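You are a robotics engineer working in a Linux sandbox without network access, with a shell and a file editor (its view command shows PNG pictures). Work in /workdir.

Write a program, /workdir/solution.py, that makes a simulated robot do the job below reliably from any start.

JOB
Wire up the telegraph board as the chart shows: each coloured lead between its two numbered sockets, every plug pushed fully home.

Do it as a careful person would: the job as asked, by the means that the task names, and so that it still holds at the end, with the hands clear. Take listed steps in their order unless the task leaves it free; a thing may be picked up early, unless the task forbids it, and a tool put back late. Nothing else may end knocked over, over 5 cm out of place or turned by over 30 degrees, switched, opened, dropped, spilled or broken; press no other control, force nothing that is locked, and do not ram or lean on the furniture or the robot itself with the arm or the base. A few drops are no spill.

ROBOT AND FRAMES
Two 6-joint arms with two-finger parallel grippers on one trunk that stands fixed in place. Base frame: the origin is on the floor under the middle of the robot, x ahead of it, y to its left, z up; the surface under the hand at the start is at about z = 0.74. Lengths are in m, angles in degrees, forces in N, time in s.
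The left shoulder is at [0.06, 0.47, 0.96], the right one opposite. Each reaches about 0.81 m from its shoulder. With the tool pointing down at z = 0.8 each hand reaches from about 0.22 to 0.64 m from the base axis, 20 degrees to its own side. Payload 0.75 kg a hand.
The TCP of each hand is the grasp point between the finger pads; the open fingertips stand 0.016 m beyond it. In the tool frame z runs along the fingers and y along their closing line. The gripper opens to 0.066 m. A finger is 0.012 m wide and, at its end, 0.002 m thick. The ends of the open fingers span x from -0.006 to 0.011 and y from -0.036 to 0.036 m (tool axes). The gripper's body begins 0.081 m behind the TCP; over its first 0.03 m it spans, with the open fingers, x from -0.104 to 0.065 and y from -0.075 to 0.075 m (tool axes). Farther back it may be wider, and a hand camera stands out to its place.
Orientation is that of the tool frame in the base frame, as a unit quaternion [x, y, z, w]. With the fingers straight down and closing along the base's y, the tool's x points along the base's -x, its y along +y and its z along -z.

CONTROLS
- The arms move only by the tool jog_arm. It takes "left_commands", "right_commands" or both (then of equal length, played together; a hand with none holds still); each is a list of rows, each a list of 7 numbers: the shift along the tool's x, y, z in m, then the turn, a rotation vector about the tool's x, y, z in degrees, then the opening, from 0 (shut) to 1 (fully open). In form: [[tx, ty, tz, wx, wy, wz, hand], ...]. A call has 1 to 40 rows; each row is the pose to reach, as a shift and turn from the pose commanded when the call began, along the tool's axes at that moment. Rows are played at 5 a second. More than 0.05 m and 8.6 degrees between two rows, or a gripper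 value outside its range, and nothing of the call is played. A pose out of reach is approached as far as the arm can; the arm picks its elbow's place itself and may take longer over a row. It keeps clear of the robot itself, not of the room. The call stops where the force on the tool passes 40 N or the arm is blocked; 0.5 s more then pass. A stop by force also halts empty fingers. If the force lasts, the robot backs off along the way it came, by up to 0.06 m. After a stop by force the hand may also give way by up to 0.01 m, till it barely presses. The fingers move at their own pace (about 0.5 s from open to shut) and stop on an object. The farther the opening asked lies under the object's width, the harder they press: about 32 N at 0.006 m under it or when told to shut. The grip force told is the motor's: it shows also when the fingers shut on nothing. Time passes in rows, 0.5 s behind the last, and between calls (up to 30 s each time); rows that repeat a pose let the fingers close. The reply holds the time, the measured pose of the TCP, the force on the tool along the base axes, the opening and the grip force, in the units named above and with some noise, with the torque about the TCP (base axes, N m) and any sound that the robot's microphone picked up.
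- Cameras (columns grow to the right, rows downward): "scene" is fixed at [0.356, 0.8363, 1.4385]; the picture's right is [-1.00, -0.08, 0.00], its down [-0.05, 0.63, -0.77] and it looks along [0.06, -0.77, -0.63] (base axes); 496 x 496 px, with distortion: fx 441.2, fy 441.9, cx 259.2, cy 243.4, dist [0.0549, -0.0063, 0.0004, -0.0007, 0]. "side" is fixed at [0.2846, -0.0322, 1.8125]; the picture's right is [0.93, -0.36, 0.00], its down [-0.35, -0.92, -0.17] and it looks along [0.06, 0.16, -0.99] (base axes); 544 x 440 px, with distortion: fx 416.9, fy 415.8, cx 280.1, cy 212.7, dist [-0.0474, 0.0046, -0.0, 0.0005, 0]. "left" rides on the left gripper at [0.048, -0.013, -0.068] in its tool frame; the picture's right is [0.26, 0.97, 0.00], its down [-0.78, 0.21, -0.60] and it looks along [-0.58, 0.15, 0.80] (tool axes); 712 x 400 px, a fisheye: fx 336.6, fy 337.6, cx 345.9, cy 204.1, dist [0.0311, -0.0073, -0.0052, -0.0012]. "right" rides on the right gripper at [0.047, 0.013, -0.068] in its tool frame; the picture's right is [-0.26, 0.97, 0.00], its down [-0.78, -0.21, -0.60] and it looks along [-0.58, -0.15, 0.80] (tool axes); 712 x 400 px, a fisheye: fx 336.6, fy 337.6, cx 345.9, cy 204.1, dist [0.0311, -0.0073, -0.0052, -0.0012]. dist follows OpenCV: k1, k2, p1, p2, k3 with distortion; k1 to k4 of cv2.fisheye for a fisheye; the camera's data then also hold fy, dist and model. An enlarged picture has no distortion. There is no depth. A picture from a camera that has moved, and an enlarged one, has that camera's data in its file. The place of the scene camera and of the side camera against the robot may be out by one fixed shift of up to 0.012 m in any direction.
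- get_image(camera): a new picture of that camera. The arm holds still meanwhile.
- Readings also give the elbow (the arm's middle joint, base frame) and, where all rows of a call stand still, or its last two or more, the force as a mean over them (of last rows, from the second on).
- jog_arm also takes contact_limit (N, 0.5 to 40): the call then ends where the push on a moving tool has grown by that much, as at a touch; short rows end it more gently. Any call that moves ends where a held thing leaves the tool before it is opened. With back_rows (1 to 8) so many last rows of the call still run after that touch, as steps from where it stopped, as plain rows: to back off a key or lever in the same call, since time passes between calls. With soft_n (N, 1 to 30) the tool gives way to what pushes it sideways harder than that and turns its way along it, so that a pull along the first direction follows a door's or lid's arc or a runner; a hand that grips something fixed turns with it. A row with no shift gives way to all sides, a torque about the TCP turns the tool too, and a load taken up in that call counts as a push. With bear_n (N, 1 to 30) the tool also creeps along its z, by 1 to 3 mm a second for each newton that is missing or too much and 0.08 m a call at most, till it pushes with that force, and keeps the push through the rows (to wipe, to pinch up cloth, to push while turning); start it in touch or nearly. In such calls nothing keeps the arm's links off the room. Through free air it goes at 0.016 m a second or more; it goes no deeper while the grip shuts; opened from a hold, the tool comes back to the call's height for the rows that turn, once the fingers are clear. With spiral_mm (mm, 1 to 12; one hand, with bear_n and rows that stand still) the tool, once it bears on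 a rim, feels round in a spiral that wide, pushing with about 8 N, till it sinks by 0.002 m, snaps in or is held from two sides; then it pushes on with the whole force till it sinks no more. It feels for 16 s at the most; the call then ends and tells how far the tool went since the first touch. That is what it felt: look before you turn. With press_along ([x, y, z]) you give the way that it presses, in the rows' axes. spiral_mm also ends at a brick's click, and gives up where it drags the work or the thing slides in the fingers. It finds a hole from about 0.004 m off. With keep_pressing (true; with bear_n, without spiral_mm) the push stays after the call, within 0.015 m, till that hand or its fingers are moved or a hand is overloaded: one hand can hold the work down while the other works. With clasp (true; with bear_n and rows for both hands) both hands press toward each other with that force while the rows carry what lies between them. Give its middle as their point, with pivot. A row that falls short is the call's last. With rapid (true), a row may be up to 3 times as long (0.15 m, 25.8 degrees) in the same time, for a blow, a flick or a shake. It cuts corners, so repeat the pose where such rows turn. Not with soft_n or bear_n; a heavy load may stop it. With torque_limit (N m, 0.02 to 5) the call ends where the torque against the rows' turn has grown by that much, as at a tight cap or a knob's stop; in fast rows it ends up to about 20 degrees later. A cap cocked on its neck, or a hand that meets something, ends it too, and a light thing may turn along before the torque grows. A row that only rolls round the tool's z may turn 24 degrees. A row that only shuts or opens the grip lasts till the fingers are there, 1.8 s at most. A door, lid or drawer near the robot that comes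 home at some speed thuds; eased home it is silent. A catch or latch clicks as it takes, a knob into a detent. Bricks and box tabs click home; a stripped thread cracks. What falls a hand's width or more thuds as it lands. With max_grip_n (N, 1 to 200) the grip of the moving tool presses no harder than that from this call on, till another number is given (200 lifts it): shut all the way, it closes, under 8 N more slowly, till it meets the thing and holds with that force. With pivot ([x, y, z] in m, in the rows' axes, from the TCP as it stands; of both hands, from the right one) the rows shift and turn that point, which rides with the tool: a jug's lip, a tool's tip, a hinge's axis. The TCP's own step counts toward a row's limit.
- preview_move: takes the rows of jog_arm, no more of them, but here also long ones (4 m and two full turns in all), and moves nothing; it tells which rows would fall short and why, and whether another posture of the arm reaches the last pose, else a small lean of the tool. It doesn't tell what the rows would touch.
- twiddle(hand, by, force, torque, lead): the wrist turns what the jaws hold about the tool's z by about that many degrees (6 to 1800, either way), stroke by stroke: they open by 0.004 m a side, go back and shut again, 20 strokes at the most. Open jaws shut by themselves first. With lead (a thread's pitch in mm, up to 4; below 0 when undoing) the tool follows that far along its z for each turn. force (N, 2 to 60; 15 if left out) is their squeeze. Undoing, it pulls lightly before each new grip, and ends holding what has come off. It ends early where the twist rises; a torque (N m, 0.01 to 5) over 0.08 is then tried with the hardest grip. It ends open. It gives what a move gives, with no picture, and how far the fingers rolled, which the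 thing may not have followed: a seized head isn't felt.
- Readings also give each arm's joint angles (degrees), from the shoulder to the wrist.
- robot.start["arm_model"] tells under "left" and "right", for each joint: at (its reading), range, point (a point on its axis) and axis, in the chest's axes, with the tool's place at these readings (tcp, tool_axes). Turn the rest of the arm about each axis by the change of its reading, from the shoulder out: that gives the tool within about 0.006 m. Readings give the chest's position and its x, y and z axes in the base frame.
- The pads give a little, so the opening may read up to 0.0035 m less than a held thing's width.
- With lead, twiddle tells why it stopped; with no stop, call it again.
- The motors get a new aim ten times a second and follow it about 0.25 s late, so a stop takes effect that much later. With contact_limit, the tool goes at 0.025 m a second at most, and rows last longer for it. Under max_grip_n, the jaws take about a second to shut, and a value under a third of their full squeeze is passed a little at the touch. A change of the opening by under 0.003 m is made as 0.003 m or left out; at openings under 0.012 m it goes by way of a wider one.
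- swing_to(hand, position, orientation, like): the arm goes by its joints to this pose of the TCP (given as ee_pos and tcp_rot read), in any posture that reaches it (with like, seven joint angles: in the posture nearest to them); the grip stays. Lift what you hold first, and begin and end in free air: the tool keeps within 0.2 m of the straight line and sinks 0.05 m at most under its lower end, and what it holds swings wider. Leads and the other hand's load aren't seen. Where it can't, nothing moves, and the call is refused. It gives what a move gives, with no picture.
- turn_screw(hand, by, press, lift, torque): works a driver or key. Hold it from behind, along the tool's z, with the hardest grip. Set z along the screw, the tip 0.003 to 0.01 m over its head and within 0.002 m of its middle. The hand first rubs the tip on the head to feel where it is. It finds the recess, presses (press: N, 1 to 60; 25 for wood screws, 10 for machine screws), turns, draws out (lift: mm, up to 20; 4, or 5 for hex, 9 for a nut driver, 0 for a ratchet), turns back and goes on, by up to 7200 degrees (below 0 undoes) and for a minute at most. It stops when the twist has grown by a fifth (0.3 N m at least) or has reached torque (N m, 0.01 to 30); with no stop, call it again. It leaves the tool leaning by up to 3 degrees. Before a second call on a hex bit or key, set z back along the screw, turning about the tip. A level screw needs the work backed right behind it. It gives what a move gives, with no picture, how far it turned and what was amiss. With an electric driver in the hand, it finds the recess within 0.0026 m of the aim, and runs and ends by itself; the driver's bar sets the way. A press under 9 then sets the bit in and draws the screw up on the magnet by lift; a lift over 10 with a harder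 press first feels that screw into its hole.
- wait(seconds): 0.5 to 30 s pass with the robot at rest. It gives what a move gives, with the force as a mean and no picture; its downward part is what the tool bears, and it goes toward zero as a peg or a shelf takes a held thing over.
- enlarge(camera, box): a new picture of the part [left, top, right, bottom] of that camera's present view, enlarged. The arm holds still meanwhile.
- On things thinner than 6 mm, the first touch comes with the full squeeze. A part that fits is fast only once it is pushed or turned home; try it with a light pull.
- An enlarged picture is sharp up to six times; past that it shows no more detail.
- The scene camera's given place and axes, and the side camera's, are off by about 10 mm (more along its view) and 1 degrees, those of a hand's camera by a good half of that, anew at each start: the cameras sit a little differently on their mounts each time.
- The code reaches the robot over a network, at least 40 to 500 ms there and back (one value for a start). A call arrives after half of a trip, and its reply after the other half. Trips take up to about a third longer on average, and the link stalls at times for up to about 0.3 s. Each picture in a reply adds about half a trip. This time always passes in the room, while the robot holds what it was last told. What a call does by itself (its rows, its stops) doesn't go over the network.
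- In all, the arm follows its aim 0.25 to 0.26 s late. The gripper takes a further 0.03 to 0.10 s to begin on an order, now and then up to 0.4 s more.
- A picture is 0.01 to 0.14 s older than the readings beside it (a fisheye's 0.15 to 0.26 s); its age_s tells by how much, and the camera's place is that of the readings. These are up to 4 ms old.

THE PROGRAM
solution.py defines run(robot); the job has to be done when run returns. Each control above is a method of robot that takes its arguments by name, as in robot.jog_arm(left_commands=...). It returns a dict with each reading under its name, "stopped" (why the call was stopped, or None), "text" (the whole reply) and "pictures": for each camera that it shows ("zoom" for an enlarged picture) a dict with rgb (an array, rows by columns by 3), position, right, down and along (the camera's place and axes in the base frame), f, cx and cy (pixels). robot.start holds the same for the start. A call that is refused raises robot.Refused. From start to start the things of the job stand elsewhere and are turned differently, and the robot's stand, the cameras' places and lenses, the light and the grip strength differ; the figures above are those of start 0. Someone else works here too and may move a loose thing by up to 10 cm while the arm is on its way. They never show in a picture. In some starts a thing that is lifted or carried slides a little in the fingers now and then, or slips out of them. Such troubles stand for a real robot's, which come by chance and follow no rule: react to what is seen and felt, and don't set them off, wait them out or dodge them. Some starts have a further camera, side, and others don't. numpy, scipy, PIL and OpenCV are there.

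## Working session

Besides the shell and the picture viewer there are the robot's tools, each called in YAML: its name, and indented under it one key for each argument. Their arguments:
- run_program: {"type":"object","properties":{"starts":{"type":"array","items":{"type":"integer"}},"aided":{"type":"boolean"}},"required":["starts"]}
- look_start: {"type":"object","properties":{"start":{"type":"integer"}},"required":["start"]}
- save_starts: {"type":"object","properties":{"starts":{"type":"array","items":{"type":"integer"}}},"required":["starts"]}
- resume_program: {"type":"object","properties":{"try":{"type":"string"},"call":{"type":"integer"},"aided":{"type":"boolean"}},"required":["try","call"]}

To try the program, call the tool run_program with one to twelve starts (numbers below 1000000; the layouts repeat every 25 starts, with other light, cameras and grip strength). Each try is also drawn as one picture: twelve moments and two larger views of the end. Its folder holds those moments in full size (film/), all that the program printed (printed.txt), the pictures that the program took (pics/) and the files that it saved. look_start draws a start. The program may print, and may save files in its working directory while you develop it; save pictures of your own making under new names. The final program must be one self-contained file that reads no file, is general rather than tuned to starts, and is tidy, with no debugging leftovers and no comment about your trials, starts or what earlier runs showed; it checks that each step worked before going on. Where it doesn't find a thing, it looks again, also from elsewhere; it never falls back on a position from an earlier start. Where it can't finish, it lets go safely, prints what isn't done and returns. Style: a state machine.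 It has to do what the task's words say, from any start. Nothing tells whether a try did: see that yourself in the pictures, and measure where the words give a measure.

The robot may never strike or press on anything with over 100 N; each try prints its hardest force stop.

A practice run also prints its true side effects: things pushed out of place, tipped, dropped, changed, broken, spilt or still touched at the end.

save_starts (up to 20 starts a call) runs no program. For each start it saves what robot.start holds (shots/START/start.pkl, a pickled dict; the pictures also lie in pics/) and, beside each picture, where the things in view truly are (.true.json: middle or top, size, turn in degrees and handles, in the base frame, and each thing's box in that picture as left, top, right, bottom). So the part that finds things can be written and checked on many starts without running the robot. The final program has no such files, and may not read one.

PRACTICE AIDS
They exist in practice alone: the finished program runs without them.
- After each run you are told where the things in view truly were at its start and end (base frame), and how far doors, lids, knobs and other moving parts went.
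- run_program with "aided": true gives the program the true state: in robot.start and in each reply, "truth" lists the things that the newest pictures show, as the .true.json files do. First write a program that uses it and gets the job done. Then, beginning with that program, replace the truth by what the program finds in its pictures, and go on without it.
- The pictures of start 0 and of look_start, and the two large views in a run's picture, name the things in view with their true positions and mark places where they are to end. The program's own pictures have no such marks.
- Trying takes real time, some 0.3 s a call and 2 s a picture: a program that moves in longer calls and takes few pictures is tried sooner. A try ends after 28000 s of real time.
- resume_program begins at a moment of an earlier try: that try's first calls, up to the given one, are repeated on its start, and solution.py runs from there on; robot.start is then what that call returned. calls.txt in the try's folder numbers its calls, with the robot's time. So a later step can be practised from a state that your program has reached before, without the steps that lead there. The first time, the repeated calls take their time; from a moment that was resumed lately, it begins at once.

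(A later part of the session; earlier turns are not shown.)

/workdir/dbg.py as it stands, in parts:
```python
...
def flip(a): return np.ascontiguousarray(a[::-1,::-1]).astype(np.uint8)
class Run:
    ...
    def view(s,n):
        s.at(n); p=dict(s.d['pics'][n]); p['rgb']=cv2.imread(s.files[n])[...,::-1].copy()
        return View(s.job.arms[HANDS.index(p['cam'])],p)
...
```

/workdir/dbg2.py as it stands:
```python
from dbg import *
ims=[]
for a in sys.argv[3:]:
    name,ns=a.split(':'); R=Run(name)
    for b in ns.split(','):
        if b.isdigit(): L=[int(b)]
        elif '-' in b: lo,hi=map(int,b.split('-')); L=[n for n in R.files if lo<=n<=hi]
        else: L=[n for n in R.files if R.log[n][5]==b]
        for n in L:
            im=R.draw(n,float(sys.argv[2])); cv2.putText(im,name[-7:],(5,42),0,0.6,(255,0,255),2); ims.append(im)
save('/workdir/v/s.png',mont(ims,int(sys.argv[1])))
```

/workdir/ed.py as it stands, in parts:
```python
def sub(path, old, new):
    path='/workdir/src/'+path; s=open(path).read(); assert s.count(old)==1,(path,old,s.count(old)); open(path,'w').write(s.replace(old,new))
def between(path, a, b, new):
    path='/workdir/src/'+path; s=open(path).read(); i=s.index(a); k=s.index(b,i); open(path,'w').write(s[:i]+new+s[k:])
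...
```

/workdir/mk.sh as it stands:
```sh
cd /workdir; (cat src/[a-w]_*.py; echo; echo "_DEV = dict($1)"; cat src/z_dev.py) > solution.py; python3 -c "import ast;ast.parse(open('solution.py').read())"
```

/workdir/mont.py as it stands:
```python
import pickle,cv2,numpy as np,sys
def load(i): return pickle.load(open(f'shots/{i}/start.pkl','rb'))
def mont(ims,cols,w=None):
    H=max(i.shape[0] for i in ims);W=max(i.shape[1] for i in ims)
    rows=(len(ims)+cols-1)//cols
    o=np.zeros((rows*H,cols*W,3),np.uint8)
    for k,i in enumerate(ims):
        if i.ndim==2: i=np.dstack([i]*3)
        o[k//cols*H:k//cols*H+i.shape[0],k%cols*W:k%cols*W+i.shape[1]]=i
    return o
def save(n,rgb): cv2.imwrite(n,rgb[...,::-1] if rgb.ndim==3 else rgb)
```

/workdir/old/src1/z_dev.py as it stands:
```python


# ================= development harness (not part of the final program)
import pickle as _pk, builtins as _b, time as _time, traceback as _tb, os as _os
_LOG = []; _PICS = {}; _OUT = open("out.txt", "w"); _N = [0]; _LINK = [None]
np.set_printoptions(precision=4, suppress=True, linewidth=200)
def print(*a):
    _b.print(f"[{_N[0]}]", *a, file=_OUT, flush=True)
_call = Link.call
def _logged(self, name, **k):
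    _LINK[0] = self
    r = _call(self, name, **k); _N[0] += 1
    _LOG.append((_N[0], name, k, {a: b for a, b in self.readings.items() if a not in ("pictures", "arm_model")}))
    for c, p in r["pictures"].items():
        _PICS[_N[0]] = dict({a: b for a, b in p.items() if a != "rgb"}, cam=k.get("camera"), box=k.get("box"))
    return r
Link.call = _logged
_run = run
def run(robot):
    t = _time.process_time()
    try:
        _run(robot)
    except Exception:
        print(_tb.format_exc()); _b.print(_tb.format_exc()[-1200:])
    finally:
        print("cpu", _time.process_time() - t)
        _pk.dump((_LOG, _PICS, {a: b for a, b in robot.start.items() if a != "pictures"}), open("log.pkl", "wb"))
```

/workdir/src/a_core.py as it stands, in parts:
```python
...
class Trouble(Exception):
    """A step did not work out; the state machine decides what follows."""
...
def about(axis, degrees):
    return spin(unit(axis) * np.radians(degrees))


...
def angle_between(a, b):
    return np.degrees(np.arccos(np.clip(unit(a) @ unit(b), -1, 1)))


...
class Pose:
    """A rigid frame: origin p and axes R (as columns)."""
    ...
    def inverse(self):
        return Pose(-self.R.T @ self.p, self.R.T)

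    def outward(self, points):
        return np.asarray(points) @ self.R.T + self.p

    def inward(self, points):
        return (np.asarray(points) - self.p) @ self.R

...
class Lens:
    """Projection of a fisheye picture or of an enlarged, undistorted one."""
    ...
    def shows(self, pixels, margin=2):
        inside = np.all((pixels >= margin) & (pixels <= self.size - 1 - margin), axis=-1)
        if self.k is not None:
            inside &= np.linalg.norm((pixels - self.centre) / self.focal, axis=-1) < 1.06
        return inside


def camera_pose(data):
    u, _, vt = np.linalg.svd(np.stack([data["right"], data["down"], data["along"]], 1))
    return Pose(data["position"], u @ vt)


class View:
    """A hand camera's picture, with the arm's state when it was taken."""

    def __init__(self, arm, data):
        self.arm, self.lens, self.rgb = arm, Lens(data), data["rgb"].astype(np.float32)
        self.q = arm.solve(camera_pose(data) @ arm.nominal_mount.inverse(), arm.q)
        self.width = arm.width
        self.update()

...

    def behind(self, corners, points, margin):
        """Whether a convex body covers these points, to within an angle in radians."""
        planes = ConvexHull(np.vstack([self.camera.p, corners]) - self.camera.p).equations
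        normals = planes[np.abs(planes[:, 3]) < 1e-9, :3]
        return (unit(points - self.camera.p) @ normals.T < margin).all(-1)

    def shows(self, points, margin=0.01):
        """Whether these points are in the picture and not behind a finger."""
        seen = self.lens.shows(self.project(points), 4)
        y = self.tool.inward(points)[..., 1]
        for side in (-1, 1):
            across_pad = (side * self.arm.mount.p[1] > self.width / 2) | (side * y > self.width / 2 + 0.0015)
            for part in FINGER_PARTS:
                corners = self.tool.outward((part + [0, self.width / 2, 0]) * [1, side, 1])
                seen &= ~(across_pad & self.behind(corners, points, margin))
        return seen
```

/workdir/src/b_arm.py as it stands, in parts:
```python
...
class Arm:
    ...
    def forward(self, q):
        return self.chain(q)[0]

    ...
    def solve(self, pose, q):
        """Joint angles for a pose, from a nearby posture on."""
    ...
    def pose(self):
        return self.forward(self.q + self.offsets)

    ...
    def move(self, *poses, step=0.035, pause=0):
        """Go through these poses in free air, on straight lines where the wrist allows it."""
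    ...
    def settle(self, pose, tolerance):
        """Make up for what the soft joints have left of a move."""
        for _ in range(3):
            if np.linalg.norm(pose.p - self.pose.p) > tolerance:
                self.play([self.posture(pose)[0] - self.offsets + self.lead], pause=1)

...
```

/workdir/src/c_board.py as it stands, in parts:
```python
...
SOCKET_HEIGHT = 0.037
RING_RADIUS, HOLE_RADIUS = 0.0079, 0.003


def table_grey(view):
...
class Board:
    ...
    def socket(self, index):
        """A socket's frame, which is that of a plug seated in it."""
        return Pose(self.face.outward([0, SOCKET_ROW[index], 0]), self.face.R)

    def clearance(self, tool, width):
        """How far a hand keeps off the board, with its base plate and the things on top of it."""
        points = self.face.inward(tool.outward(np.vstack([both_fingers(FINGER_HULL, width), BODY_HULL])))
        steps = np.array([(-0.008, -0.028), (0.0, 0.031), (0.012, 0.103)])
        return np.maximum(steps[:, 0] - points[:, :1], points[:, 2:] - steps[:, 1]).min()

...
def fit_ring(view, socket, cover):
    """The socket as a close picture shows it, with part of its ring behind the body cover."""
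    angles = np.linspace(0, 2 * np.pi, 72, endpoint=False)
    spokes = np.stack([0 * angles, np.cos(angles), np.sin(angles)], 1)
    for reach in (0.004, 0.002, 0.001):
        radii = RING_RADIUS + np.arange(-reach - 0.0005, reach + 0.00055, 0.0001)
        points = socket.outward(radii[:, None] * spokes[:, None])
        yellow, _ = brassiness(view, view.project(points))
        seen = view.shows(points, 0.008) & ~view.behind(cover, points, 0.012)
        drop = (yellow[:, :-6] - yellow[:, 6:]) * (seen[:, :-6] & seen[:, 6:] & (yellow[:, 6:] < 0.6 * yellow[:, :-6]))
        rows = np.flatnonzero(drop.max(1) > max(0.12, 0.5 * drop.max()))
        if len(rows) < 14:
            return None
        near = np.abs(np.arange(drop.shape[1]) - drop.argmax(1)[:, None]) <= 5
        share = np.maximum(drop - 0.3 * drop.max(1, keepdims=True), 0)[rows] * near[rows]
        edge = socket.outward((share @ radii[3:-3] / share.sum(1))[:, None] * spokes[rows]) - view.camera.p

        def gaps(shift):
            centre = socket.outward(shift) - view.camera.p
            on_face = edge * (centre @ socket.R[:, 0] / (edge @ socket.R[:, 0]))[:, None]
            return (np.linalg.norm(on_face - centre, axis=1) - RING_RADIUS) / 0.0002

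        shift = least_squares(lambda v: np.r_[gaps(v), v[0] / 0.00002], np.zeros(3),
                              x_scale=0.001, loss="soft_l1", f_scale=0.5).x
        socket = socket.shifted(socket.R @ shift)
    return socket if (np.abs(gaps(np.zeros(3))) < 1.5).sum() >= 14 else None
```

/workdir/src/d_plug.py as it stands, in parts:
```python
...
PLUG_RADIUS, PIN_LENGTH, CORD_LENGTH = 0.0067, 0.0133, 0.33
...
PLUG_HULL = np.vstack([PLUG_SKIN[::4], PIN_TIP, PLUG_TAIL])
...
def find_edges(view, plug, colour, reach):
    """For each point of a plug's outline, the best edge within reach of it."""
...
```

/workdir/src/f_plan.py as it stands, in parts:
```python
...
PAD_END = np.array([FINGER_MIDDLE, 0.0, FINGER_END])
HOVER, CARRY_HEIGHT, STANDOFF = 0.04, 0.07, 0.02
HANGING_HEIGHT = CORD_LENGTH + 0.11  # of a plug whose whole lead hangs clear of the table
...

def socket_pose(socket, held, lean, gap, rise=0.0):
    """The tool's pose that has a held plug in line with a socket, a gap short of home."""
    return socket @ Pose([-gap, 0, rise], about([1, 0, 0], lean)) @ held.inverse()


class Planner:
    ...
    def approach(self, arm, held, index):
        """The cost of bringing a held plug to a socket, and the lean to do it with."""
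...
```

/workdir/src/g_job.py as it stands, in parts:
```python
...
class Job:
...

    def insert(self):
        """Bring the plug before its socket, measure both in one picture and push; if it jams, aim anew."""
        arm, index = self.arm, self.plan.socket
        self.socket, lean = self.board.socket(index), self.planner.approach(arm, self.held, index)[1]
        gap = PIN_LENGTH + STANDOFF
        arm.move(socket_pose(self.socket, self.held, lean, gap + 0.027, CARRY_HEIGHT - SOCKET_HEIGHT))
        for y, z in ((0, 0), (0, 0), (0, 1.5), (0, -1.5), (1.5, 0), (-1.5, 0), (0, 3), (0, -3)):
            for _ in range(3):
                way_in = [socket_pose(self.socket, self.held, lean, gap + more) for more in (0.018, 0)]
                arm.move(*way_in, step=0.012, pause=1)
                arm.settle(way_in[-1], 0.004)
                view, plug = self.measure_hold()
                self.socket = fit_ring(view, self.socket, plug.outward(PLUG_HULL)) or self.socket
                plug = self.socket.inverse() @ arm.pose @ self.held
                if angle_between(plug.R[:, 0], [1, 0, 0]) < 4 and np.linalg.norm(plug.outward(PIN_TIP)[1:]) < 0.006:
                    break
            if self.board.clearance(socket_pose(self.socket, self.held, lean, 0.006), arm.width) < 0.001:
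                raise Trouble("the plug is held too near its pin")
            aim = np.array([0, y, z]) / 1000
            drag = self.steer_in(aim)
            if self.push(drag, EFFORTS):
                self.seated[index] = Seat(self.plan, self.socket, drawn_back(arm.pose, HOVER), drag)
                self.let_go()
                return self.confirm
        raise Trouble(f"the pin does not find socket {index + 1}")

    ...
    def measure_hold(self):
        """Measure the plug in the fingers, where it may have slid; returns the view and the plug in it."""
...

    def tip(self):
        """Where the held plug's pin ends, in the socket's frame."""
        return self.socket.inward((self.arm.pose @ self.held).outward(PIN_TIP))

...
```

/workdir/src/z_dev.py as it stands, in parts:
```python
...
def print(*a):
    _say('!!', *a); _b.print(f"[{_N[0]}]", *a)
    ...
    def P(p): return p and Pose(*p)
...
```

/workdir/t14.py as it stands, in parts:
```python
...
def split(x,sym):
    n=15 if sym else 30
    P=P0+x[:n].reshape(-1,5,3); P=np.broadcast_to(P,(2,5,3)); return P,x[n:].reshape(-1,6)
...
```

View /workdir/v/s.png

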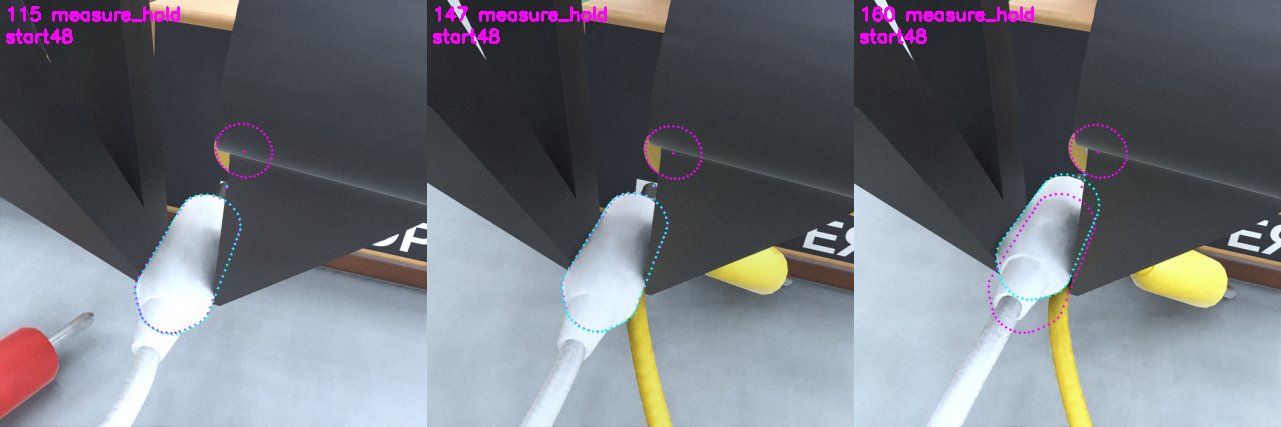

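```bash
cd /workdir && grep -n "update()" src/*.py; cat > t45.py <<'EOF'
from dbg import *
import re
angles = np.linspace(0, 2 * np.pi, 72, endpoint=False)
RING = RING_RADIUS*np.stack([0 * angles, np.cos(angles), np.sin(angles)], 1)
for d in sorted(glob.glob('/workdir/runs/025*')+glob.glob('/workdir/runs/020*')+glob.glob('/workdir/runs/019*')):
    name=d.split('/')[-1]; R=Run(name); out=[]
    done=set()
    for n,notes in R.notes.items():
        rings=[x for x in notes if x[0]=='ring']; pl=[x for x in notes if x[0]=='between_pads']
        if not rings or not pl or n not in R.files: continue
        v=R.view(n)
        if v.arm.hand in done: continue
        done.add(v.arm.hand)
        S=Pose(*(rings[0][3] or rings[0][2])); P=Pose(*max(pl,key=lambda x:x[4])[3])
        row=[]
        for dy,dz in [(y,0) for y in (-12,-8,-4,0,4,8,12)]+[(0,-6),(0,6)]:
            pts=S.outward(RING*1.1)-S.R@np.array([0,dy,dz])/1000
            pin=S.outward(RING*0.9)-S.R@np.array([0,dy,dz])/1000
            v.lens=v.arm.lens
            f=lambda pts: v.shows(pts,0.008)&~v.behind(P.outward(PLUG_HULL),pts,0.012)
            row.append(int((f(pts)&f(pin)).sum()))
        print(name,v.arm.hand[0],n,'mount',(1000*v.arm.mount.p).round(1),row,'ok' if rings[0][3] else 'NONE')
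EOF
python3 t45.py
```

```text
src/a_core.py:182:        self.update()
019_start0 l 62 mount [ 53.1 -12.9 -68.9] [19, 27, 31, 21, 16, 10, 0, 32, 7] ok
019_start1 l 60 mount [ 41.4 -16.  -72.5] [21, 28, 17, 0, 0, 0, 0, 0, 0] NONE
019_start2 l 83 mount [ 41.3 -12.  -63.2] [48, 66, 72, 53, 41, 29, 13, 55, 40] ok
019_start3 l 61 mount [ 43.6  -5.2 -65.6] [38, 43, 57, 55, 42, 38, 24, 72, 40] ok
020_start0 l 60 mount [ 53.1 -12.8 -68.9] [46, 61, 66, 47, 37, 24, 0, 49, 32] ok
020_start0 r 160 mount [ 52.9  17.  -73.8] [0, 2, 19, 28, 37, 72, 49, 33, 24] ok
020_start1 l 60 mount [ 41.3 -16.  -72.5] [29, 36, 24, 0, 0, 0, 0, 4, 0] NONE
020_start1 r 163 mount [ 54.9  10.  -69.5] [13, 29, 32, 42, 60, 41, 41, 55, 29] ok
020_start2 l 91 mount [ 41.4 -12.  -63.2] [53, 72, 72, 52, 41, 28, 11, 53, 43] ok
020_start2 r 185 mount [ 41.3   6.8 -58.4] [26, 39, 50, 72, 72, 55, 42, 72, 53] ok
020_start5 l 58 mount [ 49.6 -13.4 -62.1] [36, 54, 48, 39, 35, 22, 0, 51, 24] ok
020_start5 r 163 mount [ 47.5  12.  -72.5] [0, 9, 27, 39, 49, 70, 62, 41, 26] ok
025_start29 l 65 mount [ 55.1 -10.8 -76. ] [49, 69, 61, 47, 35, 21, 0, 47, 36] ok
025_start29 r 165 mount [ 49.9   9.6 -68.7] [26, 39, 49, 72, 71, 49, 38, 72, 55] ok
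025_start33 l 69 mount [ 46.2  -9.2 -63.1] [41, 53, 63, 50, 39, 33, 19, 61, 34] ok
025_start33 r 238 mount [ 50.5   4.3 -77.2] [30, 41, 54, 72, 61, 47, 35, 72, 67] ok
025_start38 l 66 mount [ 50.3 -11.3 -67.4] [48, 64, 65, 48, 37, 23, 0, 49, 33] ok
025_start38 r 275 mount [ 47.2  16.3 -65. ] [0, 9, 23, 32, 42, 62, 46, 33, 25] ok
025_start43 l 68 mount [ 49.8 -17.6 -68.3] [30, 32, 23, 16, 0, 0, 0, 24, 6] ok
025_start43 r 151 mount [ 46.9  13.6 -58.3] [0, 13, 25, 30, 39, 57, 37, 43, 19] ok
025_start46 l 69 mount [ 39.4 -15.4 -57. ] [72, 43, 34, 26, 11, 0, 0, 17, 22] ok
025_start46 r 185 mount [ 45.3  10.4 -65.4] [12, 21, 28, 36, 55, 35, 29, 55, 25] ok
025_start48 l 71 mount [ 46.4 -18.2 -69. ] [41, 29, 15, 6, 0, 0, 0, 0, 11] NONE
025_start48 r 144 mount [ 43.8  13.6 -71.2] [0, 20, 30, 34, 48, 49, 43, 45, 25] ok
```

```bash
cd /workdir && cat > e1.py <<'EOF'
from ed import *
between(A, 'class View:', '    def behind(self', '''class Sight:
    """What a hand's camera can see with the tool at a pose."""

    def __init__(self, arm, tool, lens):
        self.arm, self.tool, self.lens, self.width = arm, tool, lens, arm.width
        self.camera = tool @ arm.mount

    def project(self, points):
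        return self.lens.project(self.camera.inward(points))

''')
sub(A, '''                seen &= ~(across_pad & self.behind(corners, points, margin))
        return seen
''', '''                seen &= ~(across_pad & self.behind(corners, points, margin))
        return seen


class View(Sight):
    """A hand camera's picture, with the arm's joint angles when it was taken."""

    def __init__(self, arm, data):
        self.q = arm.solve(camera_pose(data) @ arm.nominal_mount.inverse(), arm.q)
        self.rgb = data["rgb"].astype(np.float32)
        super().__init__(arm, arm.forward(self.q + arm.offsets), Lens(data))

    def sample(self, pixels):
        """Colours at a two-dimensional array of pixels."""
        pixels = pixels.astype(np.float32)
        return cv2.remap(self.rgb, pixels[..., 0], pixels[..., 1], cv2.INTER_LINEAR,
                         borderMode=cv2.BORDER_REPLICATE)
''')
sub(C, '''RING_RADIUS, HOLE_RADIUS = 0.0079, 0.003
''', '''RING_RADIUS, HOLE_RADIUS = 0.0079, 0.003
SPOKES = np.array([(0.0, np.cos(a), np.sin(a)) for a in np.radians(range(0, 360, 5))])
''')
sub(C, '''    angles = np.linspace(0, 2 * np.pi, 72, endpoint=False)
    spokes = np.stack([0 * angles, np.cos(angles), np.sin(angles)], 1)
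''', '')
sub(C, 'radii[:, None] * spokes[:, None]', 'radii[:, None] * SPOKES[:, None]')
sub(C, '* spokes[rows])', '* SPOKES[rows])')
sub(F, '''def socket_pose(socket, held, lean, gap, rise=0.0):
    """The tool's pose that has a held plug in line with a socket, a gap short of home."""
    return socket @ Pose([-gap, 0, rise], about([1, 0, 0], lean)) @ held.inverse()
''', '''def socket_pose(socket, held, lean, gap, rise=0.0, aside=0.0):
    """The tool's pose that has a held plug in line with a socket, a gap short of home."""
    return socket @ Pose([-gap, aside, rise], about([1, 0, 0], lean)) @ held.inverse()


def peek(arm, held, socket, lean):
    """How far aside a held plug should wait before a socket for the camera to see enough of the ring."""
    def cost(aside):
        tool, ring = socket_pose(socket, held, lean, STANDOFF, aside=aside), socket.outward(RING_RADIUS * SPOKES)
        sight = Sight(arm, tool, arm.lens)
        seen = sight.shows(ring, 0.016) & ~sight.behind((tool @ held).outward(PLUG_HULL), ring, 0.02)
        return 12 * abs(aside) - min(seen.mean(), 0.5)

    return min(np.linspace(-0.012, 0.012, 9), key=cost)
''')
sub(F, 'HOVER, CARRY_HEIGHT, STANDOFF = 0.04, 0.07, 0.02', 'HOVER, CARRY_HEIGHT, STANDOFF = 0.04, 0.07, PIN_LENGTH + 0.02')
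between(G, '    def insert(self):', '            aim = np.array([0, y, z])', '''    def insert(self):
        """Bring the plug before its socket, measure both in one picture and push; if it jams, aim anew."""
        arm, index = self.arm, self.plan.socket
        self.socket, lean = self.board.socket(index), self.planner.approach(arm, self.held, index)[1]
        arm.move(socket_pose(self.socket, self.held, lean, STANDOFF + 0.027, CARRY_HEIGHT - SOCKET_HEIGHT))
        for y, z in ((0, 0), (0, 0), (0, 1.5), (0, -1.5), (1.5, 0), (-1.5, 0), (0, 3), (0, -3)):
            self.line_up(lean)
''')
sub(G, '''    def tip(self):
''', '''    def line_up(self, lean):
        """Stop the held plug before its socket, measure the two, and put the pin in line with the hole."""
        arm = self.arm
        for _ in range(3):
            aside = peek(arm, self.held, self.socket, lean)
            way_in = [socket_pose(self.socket, self.held, lean, STANDOFF + more, aside=aside) for more in (0.018, 0)]
            arm.move(*way_in, step=0.012, pause=1)
            arm.settle(way_in[-1], 0.004)
            view, plug = self.measure_hold()
            self.socket = fit_ring(view, self.socket, plug.outward(PLUG_HULL)) or self.socket
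            if (angle_between(arm.pose.R @ self.held.R[:, 0], self.socket.R[:, 0]) < 4
                    and np.linalg.norm(self.tip()[1:] - [aside, 0]) < 0.006):
                break
        if self.board.clearance(socket_pose(self.socket, self.held, lean, 0.006), arm.width) < 0.001:
            raise Trouble("the plug is held too near its pin")
        if abs(self.tip()[1]) > 0.005:
            arm.move(socket_pose(self.socket, self.held, lean, STANDOFF - 0.002))

    def tip(self):
''')
EOF
cat ed.py; python3 e1.py; sed -n '/def insert/,/def confirm/p' src/g_job.py; grep -n STANDOFF src/*.py
```

```text
def sub(path, old, new):
    path='/workdir/src/'+path; s=open(path).read(); assert s.count(old)==1,(path,old,s.count(old)); open(path,'w').write(s.replace(old,new))
def between(path, a, b, new):
    path='/workdir/src/'+path; s=open(path).read(); i=s.index(a); k=s.index(b,i); open(path,'w').write(s[:i]+new+s[k:])
A,B,C,D,F,G,Z='a_core.py b_arm.py c_board.py d_plug.py f_plan.py g_job.py z_dev.py'.split()
    def insert(self):
        """Bring the plug before its socket, measure both in one picture and push; if it jams, aim anew."""
        arm, index = self.arm, self.plan.socket
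        self.socket, lean = self.board.socket(index), self.planner.approach(arm, self.held, index)[1]
        arm.move(socket_pose(self.socket, self.held, lean, STANDOFF + 0.027, CARRY_HEIGHT - SOCKET_HEIGHT))
        for y, z in ((0, 0), (0, 0), (0, 1.5), (0, -1.5), (1.5, 0), (-1.5, 0), (0, 3), (0, -3)):
            self.line_up(lean)
            aim = np.array([0, y, z]) / 1000
            drag = self.steer_in(aim)
            if self.push(drag, EFFORTS):
                self.seated[index] = Seat(self.plan, self.socket, drawn_back(arm.pose, HOVER), drag)
                self.let_go()
                return self.confirm
        raise Trouble(f"the pin does not find socket {index + 1}")

    def confirm(self):
src/f_plan.py:8:HOVER, CARRY_HEIGHT, STANDOFF = 0.04, 0.07, PIN_LENGTH + 0.02
src/f_plan.py:55:        tool, ring = socket_pose(socket, held, lean, STANDOFF, aside=aside), socket.outward(RING_RADIUS * SPOKES)
src/g_job.py:182:        arm.move(socket_pose(self.socket, self.held, lean, STANDOFF + 0.027, CARRY_HEIGHT - SOCKET_HEIGHT))
src/g_job.py:493:            way_in = [socket_pose(self.socket, self.held, lean, STANDOFF + more, aside=aside) for more in (0.018, 0)]
src/g_job.py:504:            arm.move(socket_pose(self.socket, self.held, lean, STANDOFF - 0.002))
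```

```bash
cd /workdir && sh mk.sh "most=1100, film=2"
```

```text
(no output)
```

run_program:
  starts: [68,63,53,56,57,59]

```text
start 68: the program ran to its end; ended at 743 s after 572 calls; force stops 0; side effects: none; picture: runs/029_start68/film.png
truly, at the start (base frame, m): red lead middle [0.381, 0.259, 0.743]; red plug middle [0.491, 0.233, 0.746], turned -118.0 degrees; red plug middle [0.465, 0.183, 0.746], turned -118.0 degrees; blue lead middle [0.383, -0.112, 0.743]; blue plug middle [0.492, -0.145, 0.746], turned -122.0 degrees; blue plug middle [0.463, -0.193, 0.746], turned -122.0 degrees; green lead middle [0.333, 0.026, 0.743]; green plug middle [0.434, 0.076, 0.746], turned -78.0 degrees; green plug middle [0.447, 0.022, 0.747], turned -80.0 degrees; yellow lead middle [0.347, 0.318, 0.744]; yellow plug middle [0.456, 0.352, 0.746], turned -87.0 degrees; yellow plug middle [0.458, 0.295, 0.746], turned -87.0 degrees; white lead middle [0.357, -0.026, 0.744]; white plug middle [0.471, -0.035, 0.746], turned -109.0 degrees; white plug middle [0.451, -0.088, 0.746], turned -107.0 degrees
truly, at the end (base frame, m): red lead middle [0.435, 0.221, 0.758]; red plug middle [0.532, 0.344, 0.776], turned -84.0 degrees; red plug middle [0.532, 0.126, 0.776], turned -90.0 degrees; blue lead middle [0.438, -0.053, 0.754]; blue plug middle [0.532, 0.074, 0.776], turned -90.0 degrees; blue plug middle [0.532, -0.144, 0.776], turned -90.0 degrees; green lead middle [0.456, -0.126, 0.761]; green plug middle [0.532, -0.061, 0.776], turned 90.0 degrees; green plug middle [0.532, -0.196, 0.776], turned 90.0 degrees; yellow lead middle [0.435, 0.118, 0.758]; yellow plug middle [0.532, 0.209, 0.776], turned -90.0 degrees; yellow plug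 middle [0.532, -0.009, 0.776], turned -90.0 degrees; white lead middle [0.424, 0.334, 0.754]; white plug middle [0.532, 0.396, 0.776], turned -90.0 degrees; white plug middle [0.531, 0.261, 0.776], turned -90.0 degrees
[412] pick_up: another cord is caught on the plug
[478] pick_up: the plug does not sit in the fingers as it should
[501] insert: a pose is out of the left arm's reach

start 63: the program ran to its end; ended at 1639 s after 1116 calls; force stops 0; side effects: none; picture: runs/029_start63/film.png
truly, at the start (base frame, m): red lead middle [0.305, 0.152, 0.743]; red plug middle [0.396, 0.221, 0.746], turned -66.0 degrees; red plug middle [0.417, 0.169, 0.747], turned -67.0 degrees; blue lead middle [0.379, -0.254, 0.743]; blue plug middle [0.485, -0.214, 0.746], turned -84.0 degrees; blue plug middle [0.491, -0.27, 0.746], turned -84.0 degrees; green lead middle [0.376, 0.047, 0.744]; green plug middle [0.48, 0.086, 0.746], turned -87.0 degrees; green plug middle [0.49, 0.03, 0.746], turned -81.0 degrees; yellow lead middle [0.342, 0.357, 0.743]; yellow plug middle [0.45, 0.39, 0.746], turned -88.0 degrees; yellow plug middle [0.453, 0.334, 0.746], turned -88.0 degrees; white lead middle [0.303, 0.047, 0.744]; white plug middle [0.41, 0.018, 0.746], turned -120.0 degrees; white plug middle [0.387, -0.03, 0.746], turned -118.0 degrees
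truly, at the end (base frame, m): red lead middle [0.432, 0.229, 0.758]; red plug middle [0.532, 0.344, 0.776], turned -89.0 degrees; red plug middle [0.532, 0.126, 0.776], turned -90.0 degrees; blue lead middle [0.432, -0.041, 0.755]; blue plug middle [0.532, 0.074, 0.776], turned -90.0 degrees; blue plug middle [0.532, -0.144, 0.776], turned -90.0 degrees; green lead middle [0.366, -0.157, 0.75]; green plug middle [0.355, -0.014, 0.748], turned -53.0 degrees; green plug middle [0.532, -0.196, 0.776], turned -90.0 degrees; yellow lead middle [0.431, 0.105, 0.758]; yellow plug middle [0.532, 0.209, 0.776], turned -90.0 degrees; yellow plug middle [0.532, -0.009, 0.776], turned -90.0 degrees; white lead middle [0.425, 0.328, 0.755]; white plug middle [0.531, 0.396, 0.776], turned -90.0 degrees; white plug middle [0.532, 0.261, 0.776], turned -90.0 degrees; wiring chart middle [0.823, -0.007, 0.873], turned -94.0 degrees
[224] pick_up: the plug does not sit in the fingers as it should
[250] pick_up: another cord is caught on the plug
[465] confirm: the plug has left socket 7
[617] pick_up: another cord is caught on the plug
[638] pick_up: the plug does not sit in the fingers as it should
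[684] pick_up: the plug does not sit in the fingers as it should
[768] pick_up: another cord is caught on the plug
[812] pick_up: the plug does not sit in the fingers as it should
[834] pick_up: the plug does not sit in the fingers as it should
[877] pick_up: the plug does not sit in the fingers as it should
[949] pick_up: the plug does not sit in the fingers as it should
[990] pick_up: the plug does not sit in the fingers as it should
[1014] pick_up: the plug does not sit in the fingers as it should
[1056] pick_up: the plug does not sit in the fingers as it should
[1083] pick_up: the plug does not sit in the fingers as it should

start 53: the program ran to its end; ended at 825 s after 543 calls; force stops 0; side effects: none; picture: runs/029_start53/film.png
truly, at the start (base frame, m): red lead middle [0.323, 0.156, 0.743]; red plug middle [0.396, 0.244, 0.746], turned -54.0 degrees; red plug middle [0.428, 0.198, 0.746], turned -54.0 degrees; blue lead middle [0.368, -0.205, 0.743]; blue plug middle [0.481, -0.219, 0.746], turned -111.0 degrees; blue plug middle [0.461, -0.271, 0.746], turned -111.0 degrees; green lead middle [0.324, 0.048, 0.744]; green plug middle [0.422, 0.102, 0.747], turned -72.0 degrees; green plug middle [0.437, 0.053, 0.746], turned -75.0 degrees; yellow lead middle [0.366, 0.299, 0.743]; yellow plug middle [0.476, 0.303, 0.746], turned -95.0 degrees; yellow plug middle [0.471, 0.247, 0.746], turned -95.0 degrees; white lead middle [0.293, -0.019, 0.744]; white plug middle [0.406, -0.002, 0.747], turned -94.0 degrees; white plug middle [0.399, -0.057, 0.746], turned -97.0 degrees
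truly, at the end (base frame, m): red lead middle [0.432, 0.242, 0.757]; red plug middle [0.532, 0.344, 0.776], turned -90.0 degrees; red plug middle [0.532, 0.126, 0.776], turned -90.0 degrees; blue lead middle [0.432, -0.041, 0.755]; blue plug middle [0.532, 0.074, 0.776], turned -90.0 degrees; blue plug middle [0.531, -0.144, 0.776], turned -90.0 degrees; green lead middle [0.425, -0.13, 0.754]; green plug middle [0.532, -0.061, 0.776], turned -90.0 degrees; green plug middle [0.532, -0.196, 0.776], turned -90.0 degrees; yellow lead middle [0.433, 0.105, 0.755]; yellow plug middle [0.532, 0.209, 0.776], turned -90.0 degrees; yellow plug middle [0.532, -0.009, 0.776], turned -90.0 degrees; white lead middle [0.425, 0.322, 0.754]; white plug middle [0.532, 0.396, 0.776], turned -90.0 degrees; white plug middle [0.532, 0.261, 0.776], turned -90.0 degrees
[138] pick_up: another cord is caught on the plug

start 56: the program ran to its end; ended at 1456 s after 1110 calls; force stops 0; side effects: none; picture: runs/029_start56/film.png
truly, at the start (base frame, m): red lead middle [0.368, 0.352, 0.743]; red plug middle [0.481, 0.345, 0.746], turned -108.0 degrees; red plug middle [0.464, 0.292, 0.746], turned -108.0 degrees; blue lead middle [0.359, -0.152, 0.743]; blue plug middle [0.471, -0.171, 0.746], turned -114.0 degrees; blue plug middle [0.448, -0.222, 0.746], turned -114.0 degrees; green lead middle [0.345, 0.2, 0.743]; green plug middle [0.456, 0.226, 0.746], turned -91.0 degrees; green plug middle [0.455, 0.17, 0.746], turned -91.0 degrees; yellow lead middle [0.35, 0.481, 0.743]; yellow plug middle [0.463, 0.492, 0.746], turned -99.0 degrees; yellow plug middle [0.455, 0.436, 0.746], turned -99.0 degrees; white lead middle [0.369, 0.008, 0.743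]; white plug middle [0.481, 0.025, 0.746], turned -96.0 degrees; white plug middle [0.475, -0.031, 0.746], turned -96.0 degrees
truly, at the end (base frame, m): red lead middle [0.432, 0.276, 0.758]; red plug middle [0.531, 0.394, 0.776], turned -82.0 degrees; red plug middle [0.532, 0.176, 0.776], turned -90.0 degrees; blue lead middle [0.465, 0.017, 0.766]; blue plug middle [0.532, 0.124, 0.776], turned 90.0 degrees; blue plug middle [0.532, -0.094, 0.776], turned 90.0 degrees; green lead middle [0.349, -0.056, 0.764]; green plug middle [0.456, -0.089, 0.747], turned -94.0 degrees; green plug middle [0.388, -0.058, 0.747], turned -153.0 degrees; yellow lead middle [0.433, 0.153, 0.755]; yellow plug middle [0.532, 0.259, 0.776], turned -90.0 degrees; yellow plug middle [0.532, 0.041, 0.776], turned -90.0 degrees; white lead middle [0.426, 0.38, 0.753]; white plug middle [0.532, 0.446, 0.776], turned -90.0 degrees; white plug middle [0.532, 0.311, 0.776], turned -90.0 degrees; wiring chart middle [0.822, 0.06, 0.873], turned -77.0 degrees
[136] pick_up: the plug does not sit in the fingers as it should
[200] pick_up: the plug does not sit in the fingers as it should
[230] pick_up: the plug does not sit in the fingers as it should
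[313] pick_up: the fingers shut to 0.6 mm, which is not a plug
[329] pick_up: something is in the fingers' way
[421] insert: the plug is held too near its pin
[586] pick_up: the plug does not sit in the fingers as it should
[609] pick_up: the plug does not sit in the fingers as it should
[687] pick_up: another cord is caught on the plug
[815] pick_up: the plug is not under the hand
[822] pick_up: the plug is not under the hand
[836] pick_up: the plug does not sit in the fingers as it should
[862] pick_up: the plug does not sit in the fingers as it should
[907] pick_up: the plug does not sit in the fingers as it should
[932] pick_up: the plug does not sit in the fingers as it should
[974] insert: the plug is held too near its pin
[1022] pick_up: the plug does not sit in the fingers as it should
[1048] pick_up: the plug does not sit in the fingers as it should
[1097] pick_up: the plug does not sit in the fingers as it should

start 57: the program ran to its end; ended at 756 s after 486 calls; force stops 0; side effects: none; picture: runs/029_start57/film.png
truly, at the start (base frame, m): red lead middle [0.309, 0.276, 0.743]; red plug middle [0.423, 0.28, 0.746], turned -102.0 degrees; red plug middle [0.411, 0.225, 0.746], turned -102.0 degrees; blue lead middle [0.308, -0.173, 0.743]; blue plug middle [0.408, -0.118, 0.746], turned -75.0 degrees; blue plug middle [0.422, -0.173, 0.746], turned -75.0 degrees; green lead middle [0.31, 0.145, 0.743]; green plug middle [0.422, 0.131, 0.746], turned -112.0 degrees; green plug middle [0.402, 0.079, 0.746], turned -112.0 degrees; yellow lead middle [0.299, 0.441, 0.743]; yellow plug middle [0.413, 0.438, 0.746], turned -106.0 degrees; yellow plug middle [0.397, 0.384, 0.746], turned -106.0 degrees; white lead middle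 [0.241, 0.015, 0.742]; white plug middle [0.339, 0.073, 0.746], turned -73.0 degrees; white plug middle [0.355, 0.019, 0.746], turned -73.0 degrees; wiring chart middle [0.76, 0.207, 0.873], turned -80.0 degrees
truly, at the end (base frame, m): red lead middle [0.382, 0.284, 0.759]; red plug middle [0.482, 0.394, 0.776], turned -90.0 degrees; red plug middle [0.482, 0.176, 0.776], turned -90.0 degrees; blue lead middle [0.413, 0.032, 0.764]; blue plug middle [0.482, -0.094, 0.776], turned -90.0 degrees; blue plug middle [0.482, 0.124, 0.776], turned -90.0 degrees; green lead middle [0.415, -0.128, 0.764]; green plug middle [0.482, -0.011, 0.776], turned -90.0 degrees; green plug middle [0.482, -0.146, 0.776], turned -90.0 degrees; yellow lead middle [0.383, 0.153, 0.755]; yellow plug middle [0.482, 0.259, 0.776], turned -90.0 degrees; yellow plug middle [0.482, 0.041, 0.776], turned -90.0 degrees; white lead middle [0.373, 0.376, 0.757]; white plug middle [0.482, 0.446, 0.776], turned -90.0 degrees; white plug middle [0.482, 0.311, 0.776], turned -90.0 degrees

start 59: the program ran to its end; ended at 758 s after 568 calls; force stops 4, the hardest at 48 N; side effects: none; picture: runs/029_start59/film.png
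truly, at the start (base frame, m): red lead middle [0.369, 0.28, 0.744]; red plug middle [0.48, 0.257, 0.746], turned -116.0 degrees; red plug middle [0.455, 0.207, 0.747], turned -117.0 degrees; blue lead middle [0.295, -0.203, 0.742]; blue plug middle [0.388, -0.166, 0.746], turned -88.0 degrees; blue plug middle [0.422, -0.231, 0.746], turned -93.0 degrees; green lead middle [0.362, 0.178, 0.743]; green plug middle [0.469, 0.141, 0.746], turned -125.0 degrees; green plug middle [0.437, 0.095, 0.746], turned -124.0 degrees; yellow lead middle [0.333, 0.398, 0.743]; yellow plug middle [0.446, 0.397, 0.746], turned -105.0 degrees; yellow plug middle [0.432, 0.343, 0.746], turned -105.0 degrees; white lead middle [0.289, -0.084, 0.742]; white plug middle [0.387, -0.009, 0.746], turned -59.0 degrees; white plug middle [0.391, -0.066, 0.746], turned -64.0 degrees
truly, at the end (base frame, m): red lead middle [0.429, 0.227, 0.767]; red plug middle [0.531, 0.344, 0.776], turned -90.0 degrees; red plug middle [0.532, 0.126, 0.776], turned -90.0 degrees; blue lead middle [0.431, -0.036, 0.756]; blue plug middle [0.532, 0.074, 0.776], turned -90.0 degrees; blue plug middle [0.532, -0.144, 0.776], turned -90.0 degrees; green lead middle [0.439, -0.084, 0.761]; green plug middle [0.532, -0.196, 0.776], turned 89.0 degrees; green plug middle [0.532, -0.061, 0.776], turned 89.0 degrees; yellow lead middle [0.457, 0.091, 0.771]; yellow plug middle [0.532, 0.209, 0.776], turned 91.0 degrees; yellow plug middle [0.532, -0.009, 0.776], turned 90.0 degrees; white lead middle [0.44, 0.292, 0.769]; white plug middle [0.531, 0.396, 0.776], turned -90.0 degrees; white plug middle [0.531, 0.261, 0.776], turned -90.0 degrees
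[298] lay_down: the right arm did not get there: stopped in row 4 (right hand): the arm was blocked; the commanded pose is now the measured one
[360] pick_up: another cord is caught on the plug
[364] lay_down: the left arm did not get there: stopped in row 8 (left hand): the arm was blocked; the commanded pose is now the measured one
[381] find_plug: the left arm did not get there: stopped in row 5 (left hand): the force on the tool passed its limit at 47 N (the readings are from after the stop); the commanded pose is now the measured one
[383] find_plug: the left arm did not get there: stopped in row 2 (left hand): the force on the tool passed its limit at 48 N (the readings are from after the stop); the commanded pose is now the measured one
[384] recover: the left arm did not get there: stopped in row 4 (left hand): the force on the tool passed its limit at 40 N (the readings are from after the stop); the commanded pose is now the measured one
[385] recover: the left arm did not get there: stopped in row 4 (left hand): the force on the tool passed its limit at 48 N (the readings are from after the stop); the commanded pose is now the measured one
```

```bash
cd /workdir && python3 dbg2.py 4 0.45 029_start63:224,638,684,812,834 029_start56:136,200,230,586,836,862 029_start68:478 2>&1 | tail -3; grep -n -B3 "does not sit" runs/029_start56/out.txt | cut -c1-160 | head -30
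```

```text
14-[124]   gap 3 -0.4 [-0.1 -1.1] ag 1.0 ring None
15-[126] pick_up green l (35, 0, 0) [450. 221. 745.] h-2 -> 8 cost 1.7
16-[134]   grasp ('body', np.float64(-0.0145)) w 0.0118 off [ 3.9  1.6 12.7] plug dz -0.3 open 27.9
17:[136] !! pick_up: the plug does not sit in the fingers as it should
--
26-[188]   gap 10 -0.4 [ 0.2 -0.7] ag 0.97 ring [-0.   0.1  0.1]
27-[190] pick_up green r (35, 0, 0) [397. -75. 745.] h18 -> 8 cost 0.8
28-[198]   grasp ('body', np.float64(-0.0145)) w 0.0118 off [ 4.5 -1.4 12.6] plug dz -0.1 open 27.6
29:[200] !! pick_up: the plug does not sit in the fingers as it should
--
31-[203] lay_down green r (35, 0, 0) [323. -89. 811.] h19 -> [367. -34. 745.] h0 cost 1.5
32-[217] pick_up green r (28, 0, 0) [370. -31. 745.] h44 -> 8 cost 1.2
33-[228]   grasp ('body', np.float64(-0.0145)) w 0.0118 off [ 4.4 -1.4 13.2] plug dz -0.7 open 27.6
34:[230] !! pick_up: the plug does not sit in the fingers as it should
--
97-[571]   gap 2 0.4 [ 0.7 -1.4] ag 0.95 ring [-0.  -0.2  0.3]
98-[573] pick_up green r (28, 0, 0) [406.  19. 745.] h69 -> 8 cost 0.8
99-[584]   grasp ('body', np.float64(-0.0145)) w 0.0118 off [ 6.   1.2 12.5] plug dz -0.7 open 27.6
100:[586] !! pick_up: the plug does not sit in the fingers as it should
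--
102-[589] lay_down green r (28, 0, 0) [362. -37. 807.] h67 -> [427. -34. 745.] h30 cost 1.3
103-[599] pick_up green r (28, 0, 0) [428. -40. 745.] h52 -> 8 cost 1.0
104-[607]   grasp ('body', np.float64(-0.0145)) w 0.0124 off [ 5.4 -0.3 12.3] plug dz 3.1 open 27.9
105:[609] !! pick_up: the plug does not sit in the fingers as it should
--
143-[822] recover
144-[827] pick_up green l (35, 0, 0) [426. -13. 745.] h-73 -> 8 cost 1.7
145-[834]   grasp ('body', np.float64(-0.0145)) w 0.0121 off [ 4.2 -0.8 12. ] plug dz 0.5 open 27.9
146:[836] !! pick_up: the plug does not sit in the fingers as it should
--
```

View /workdir/v/s.png

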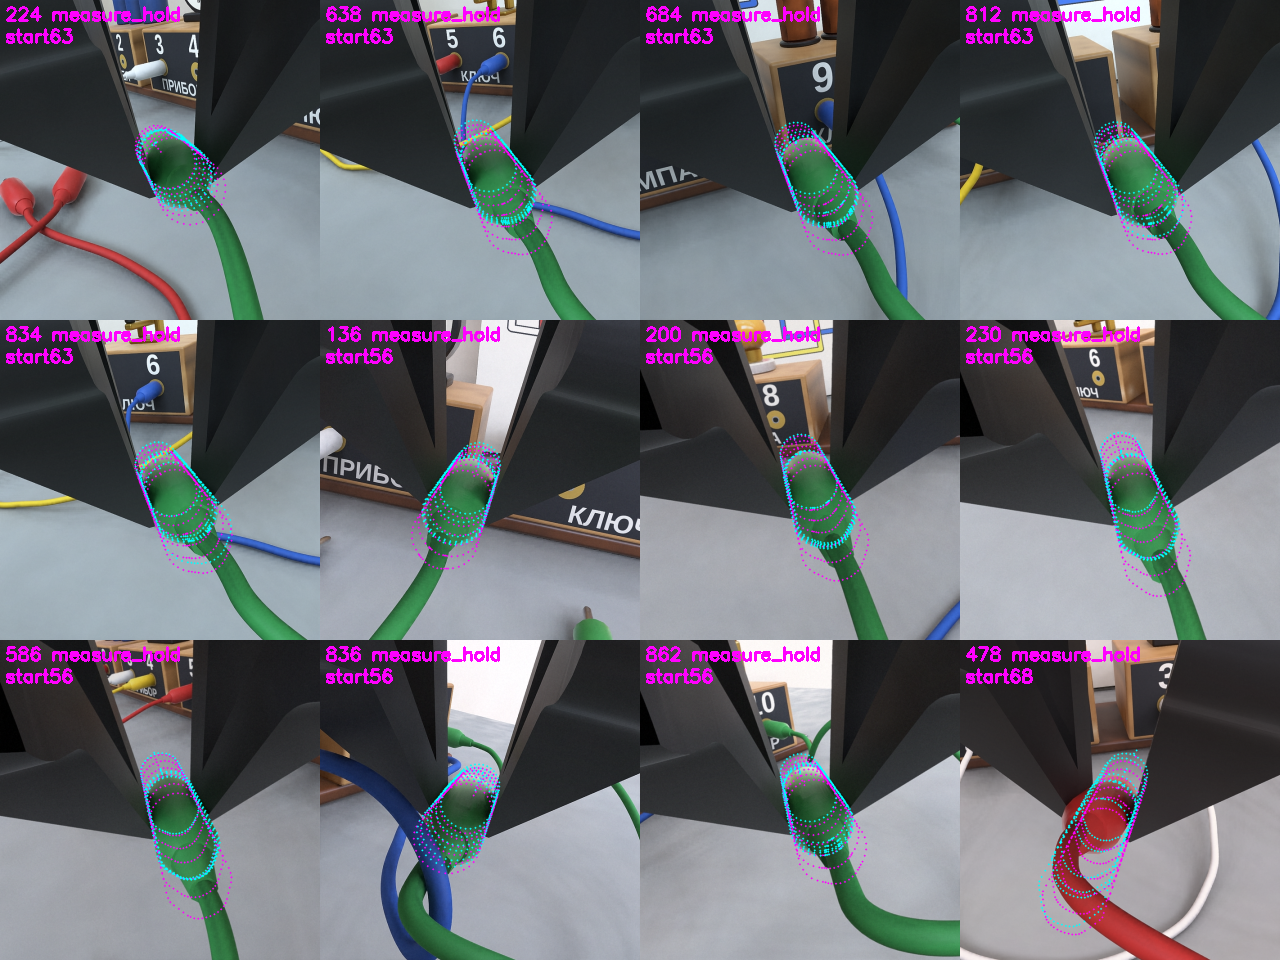

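```bash
cd /workdir && cat > t46.py <<'EOF'
from dbg import *
ims=[]
for a in sys.argv[1:]:
    name,ns=a.split(':'); R=Run(name)
    for n in map(int,ns.split(',')):
        v=R.view(n); notes=[x for x in R.notes[n] if x[0]=='between_pads']
        print(name,n,[round(float(x[4]),2) for x in notes], v.arm.grey)
        x=max(notes,key=lambda x:x[4]); P=Pose(*x[3]); e=find_edges(v,P,x[1],0.0006)
        im=v.rgb.astype(np.uint8).copy()
        px=v.project(P.outward(e.points))
        for q,s,u in zip(e.pixels,e.strength,e.usable):
            if u: cv2.circle(im,tuple(int(round(c)) for c in q),1,(0,255,255) if s>0.2 else (255,0,0),-1)
        c=px.mean(0).astype(int); im=im[max(c[1]-160,0):c[1]+160,max(c[0]-160,0):c[0]+160]
        im=flip(cv2.resize(im,(400,400))); cv2.putText(im,f'{name[-2:]} {n}',(5,20),0,0.6,(255,0,255),2); ims.append(im)
save('/workdir/v/s.png',mont(ims,3))
EOF
python3 t46.py 029_start63:224,638,684 029_start56:136,200,586
```

```text
029_start63 224 [0.65, 0.54, 0.58, 0.38, 0.42, 0.28] [122.3 134.4 142.1]
029_start63 638 [0.56, 0.52, 0.58, 0.38, 0.5, 0.21] [109.1 119.7 126.4]
029_start63 684 [0.58, 0.57, 0.53, 0.34, 0.45, 0.11] [107.5 118.3 124.9]
029_start56 136 [0.57, 0.44, 0.55, 0.31, 0.46, 0.13] [158.4 162.9 171.8]
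029_start56 200 [0.57, 0.54, 0.56, 0.42, 0.49, 0.14] [114.9 117.3 122.4]
029_start56 586 [0.45, 0.51, 0.64, 0.21, 0.66, 0.18] [157.7 160.4 167.5]
```

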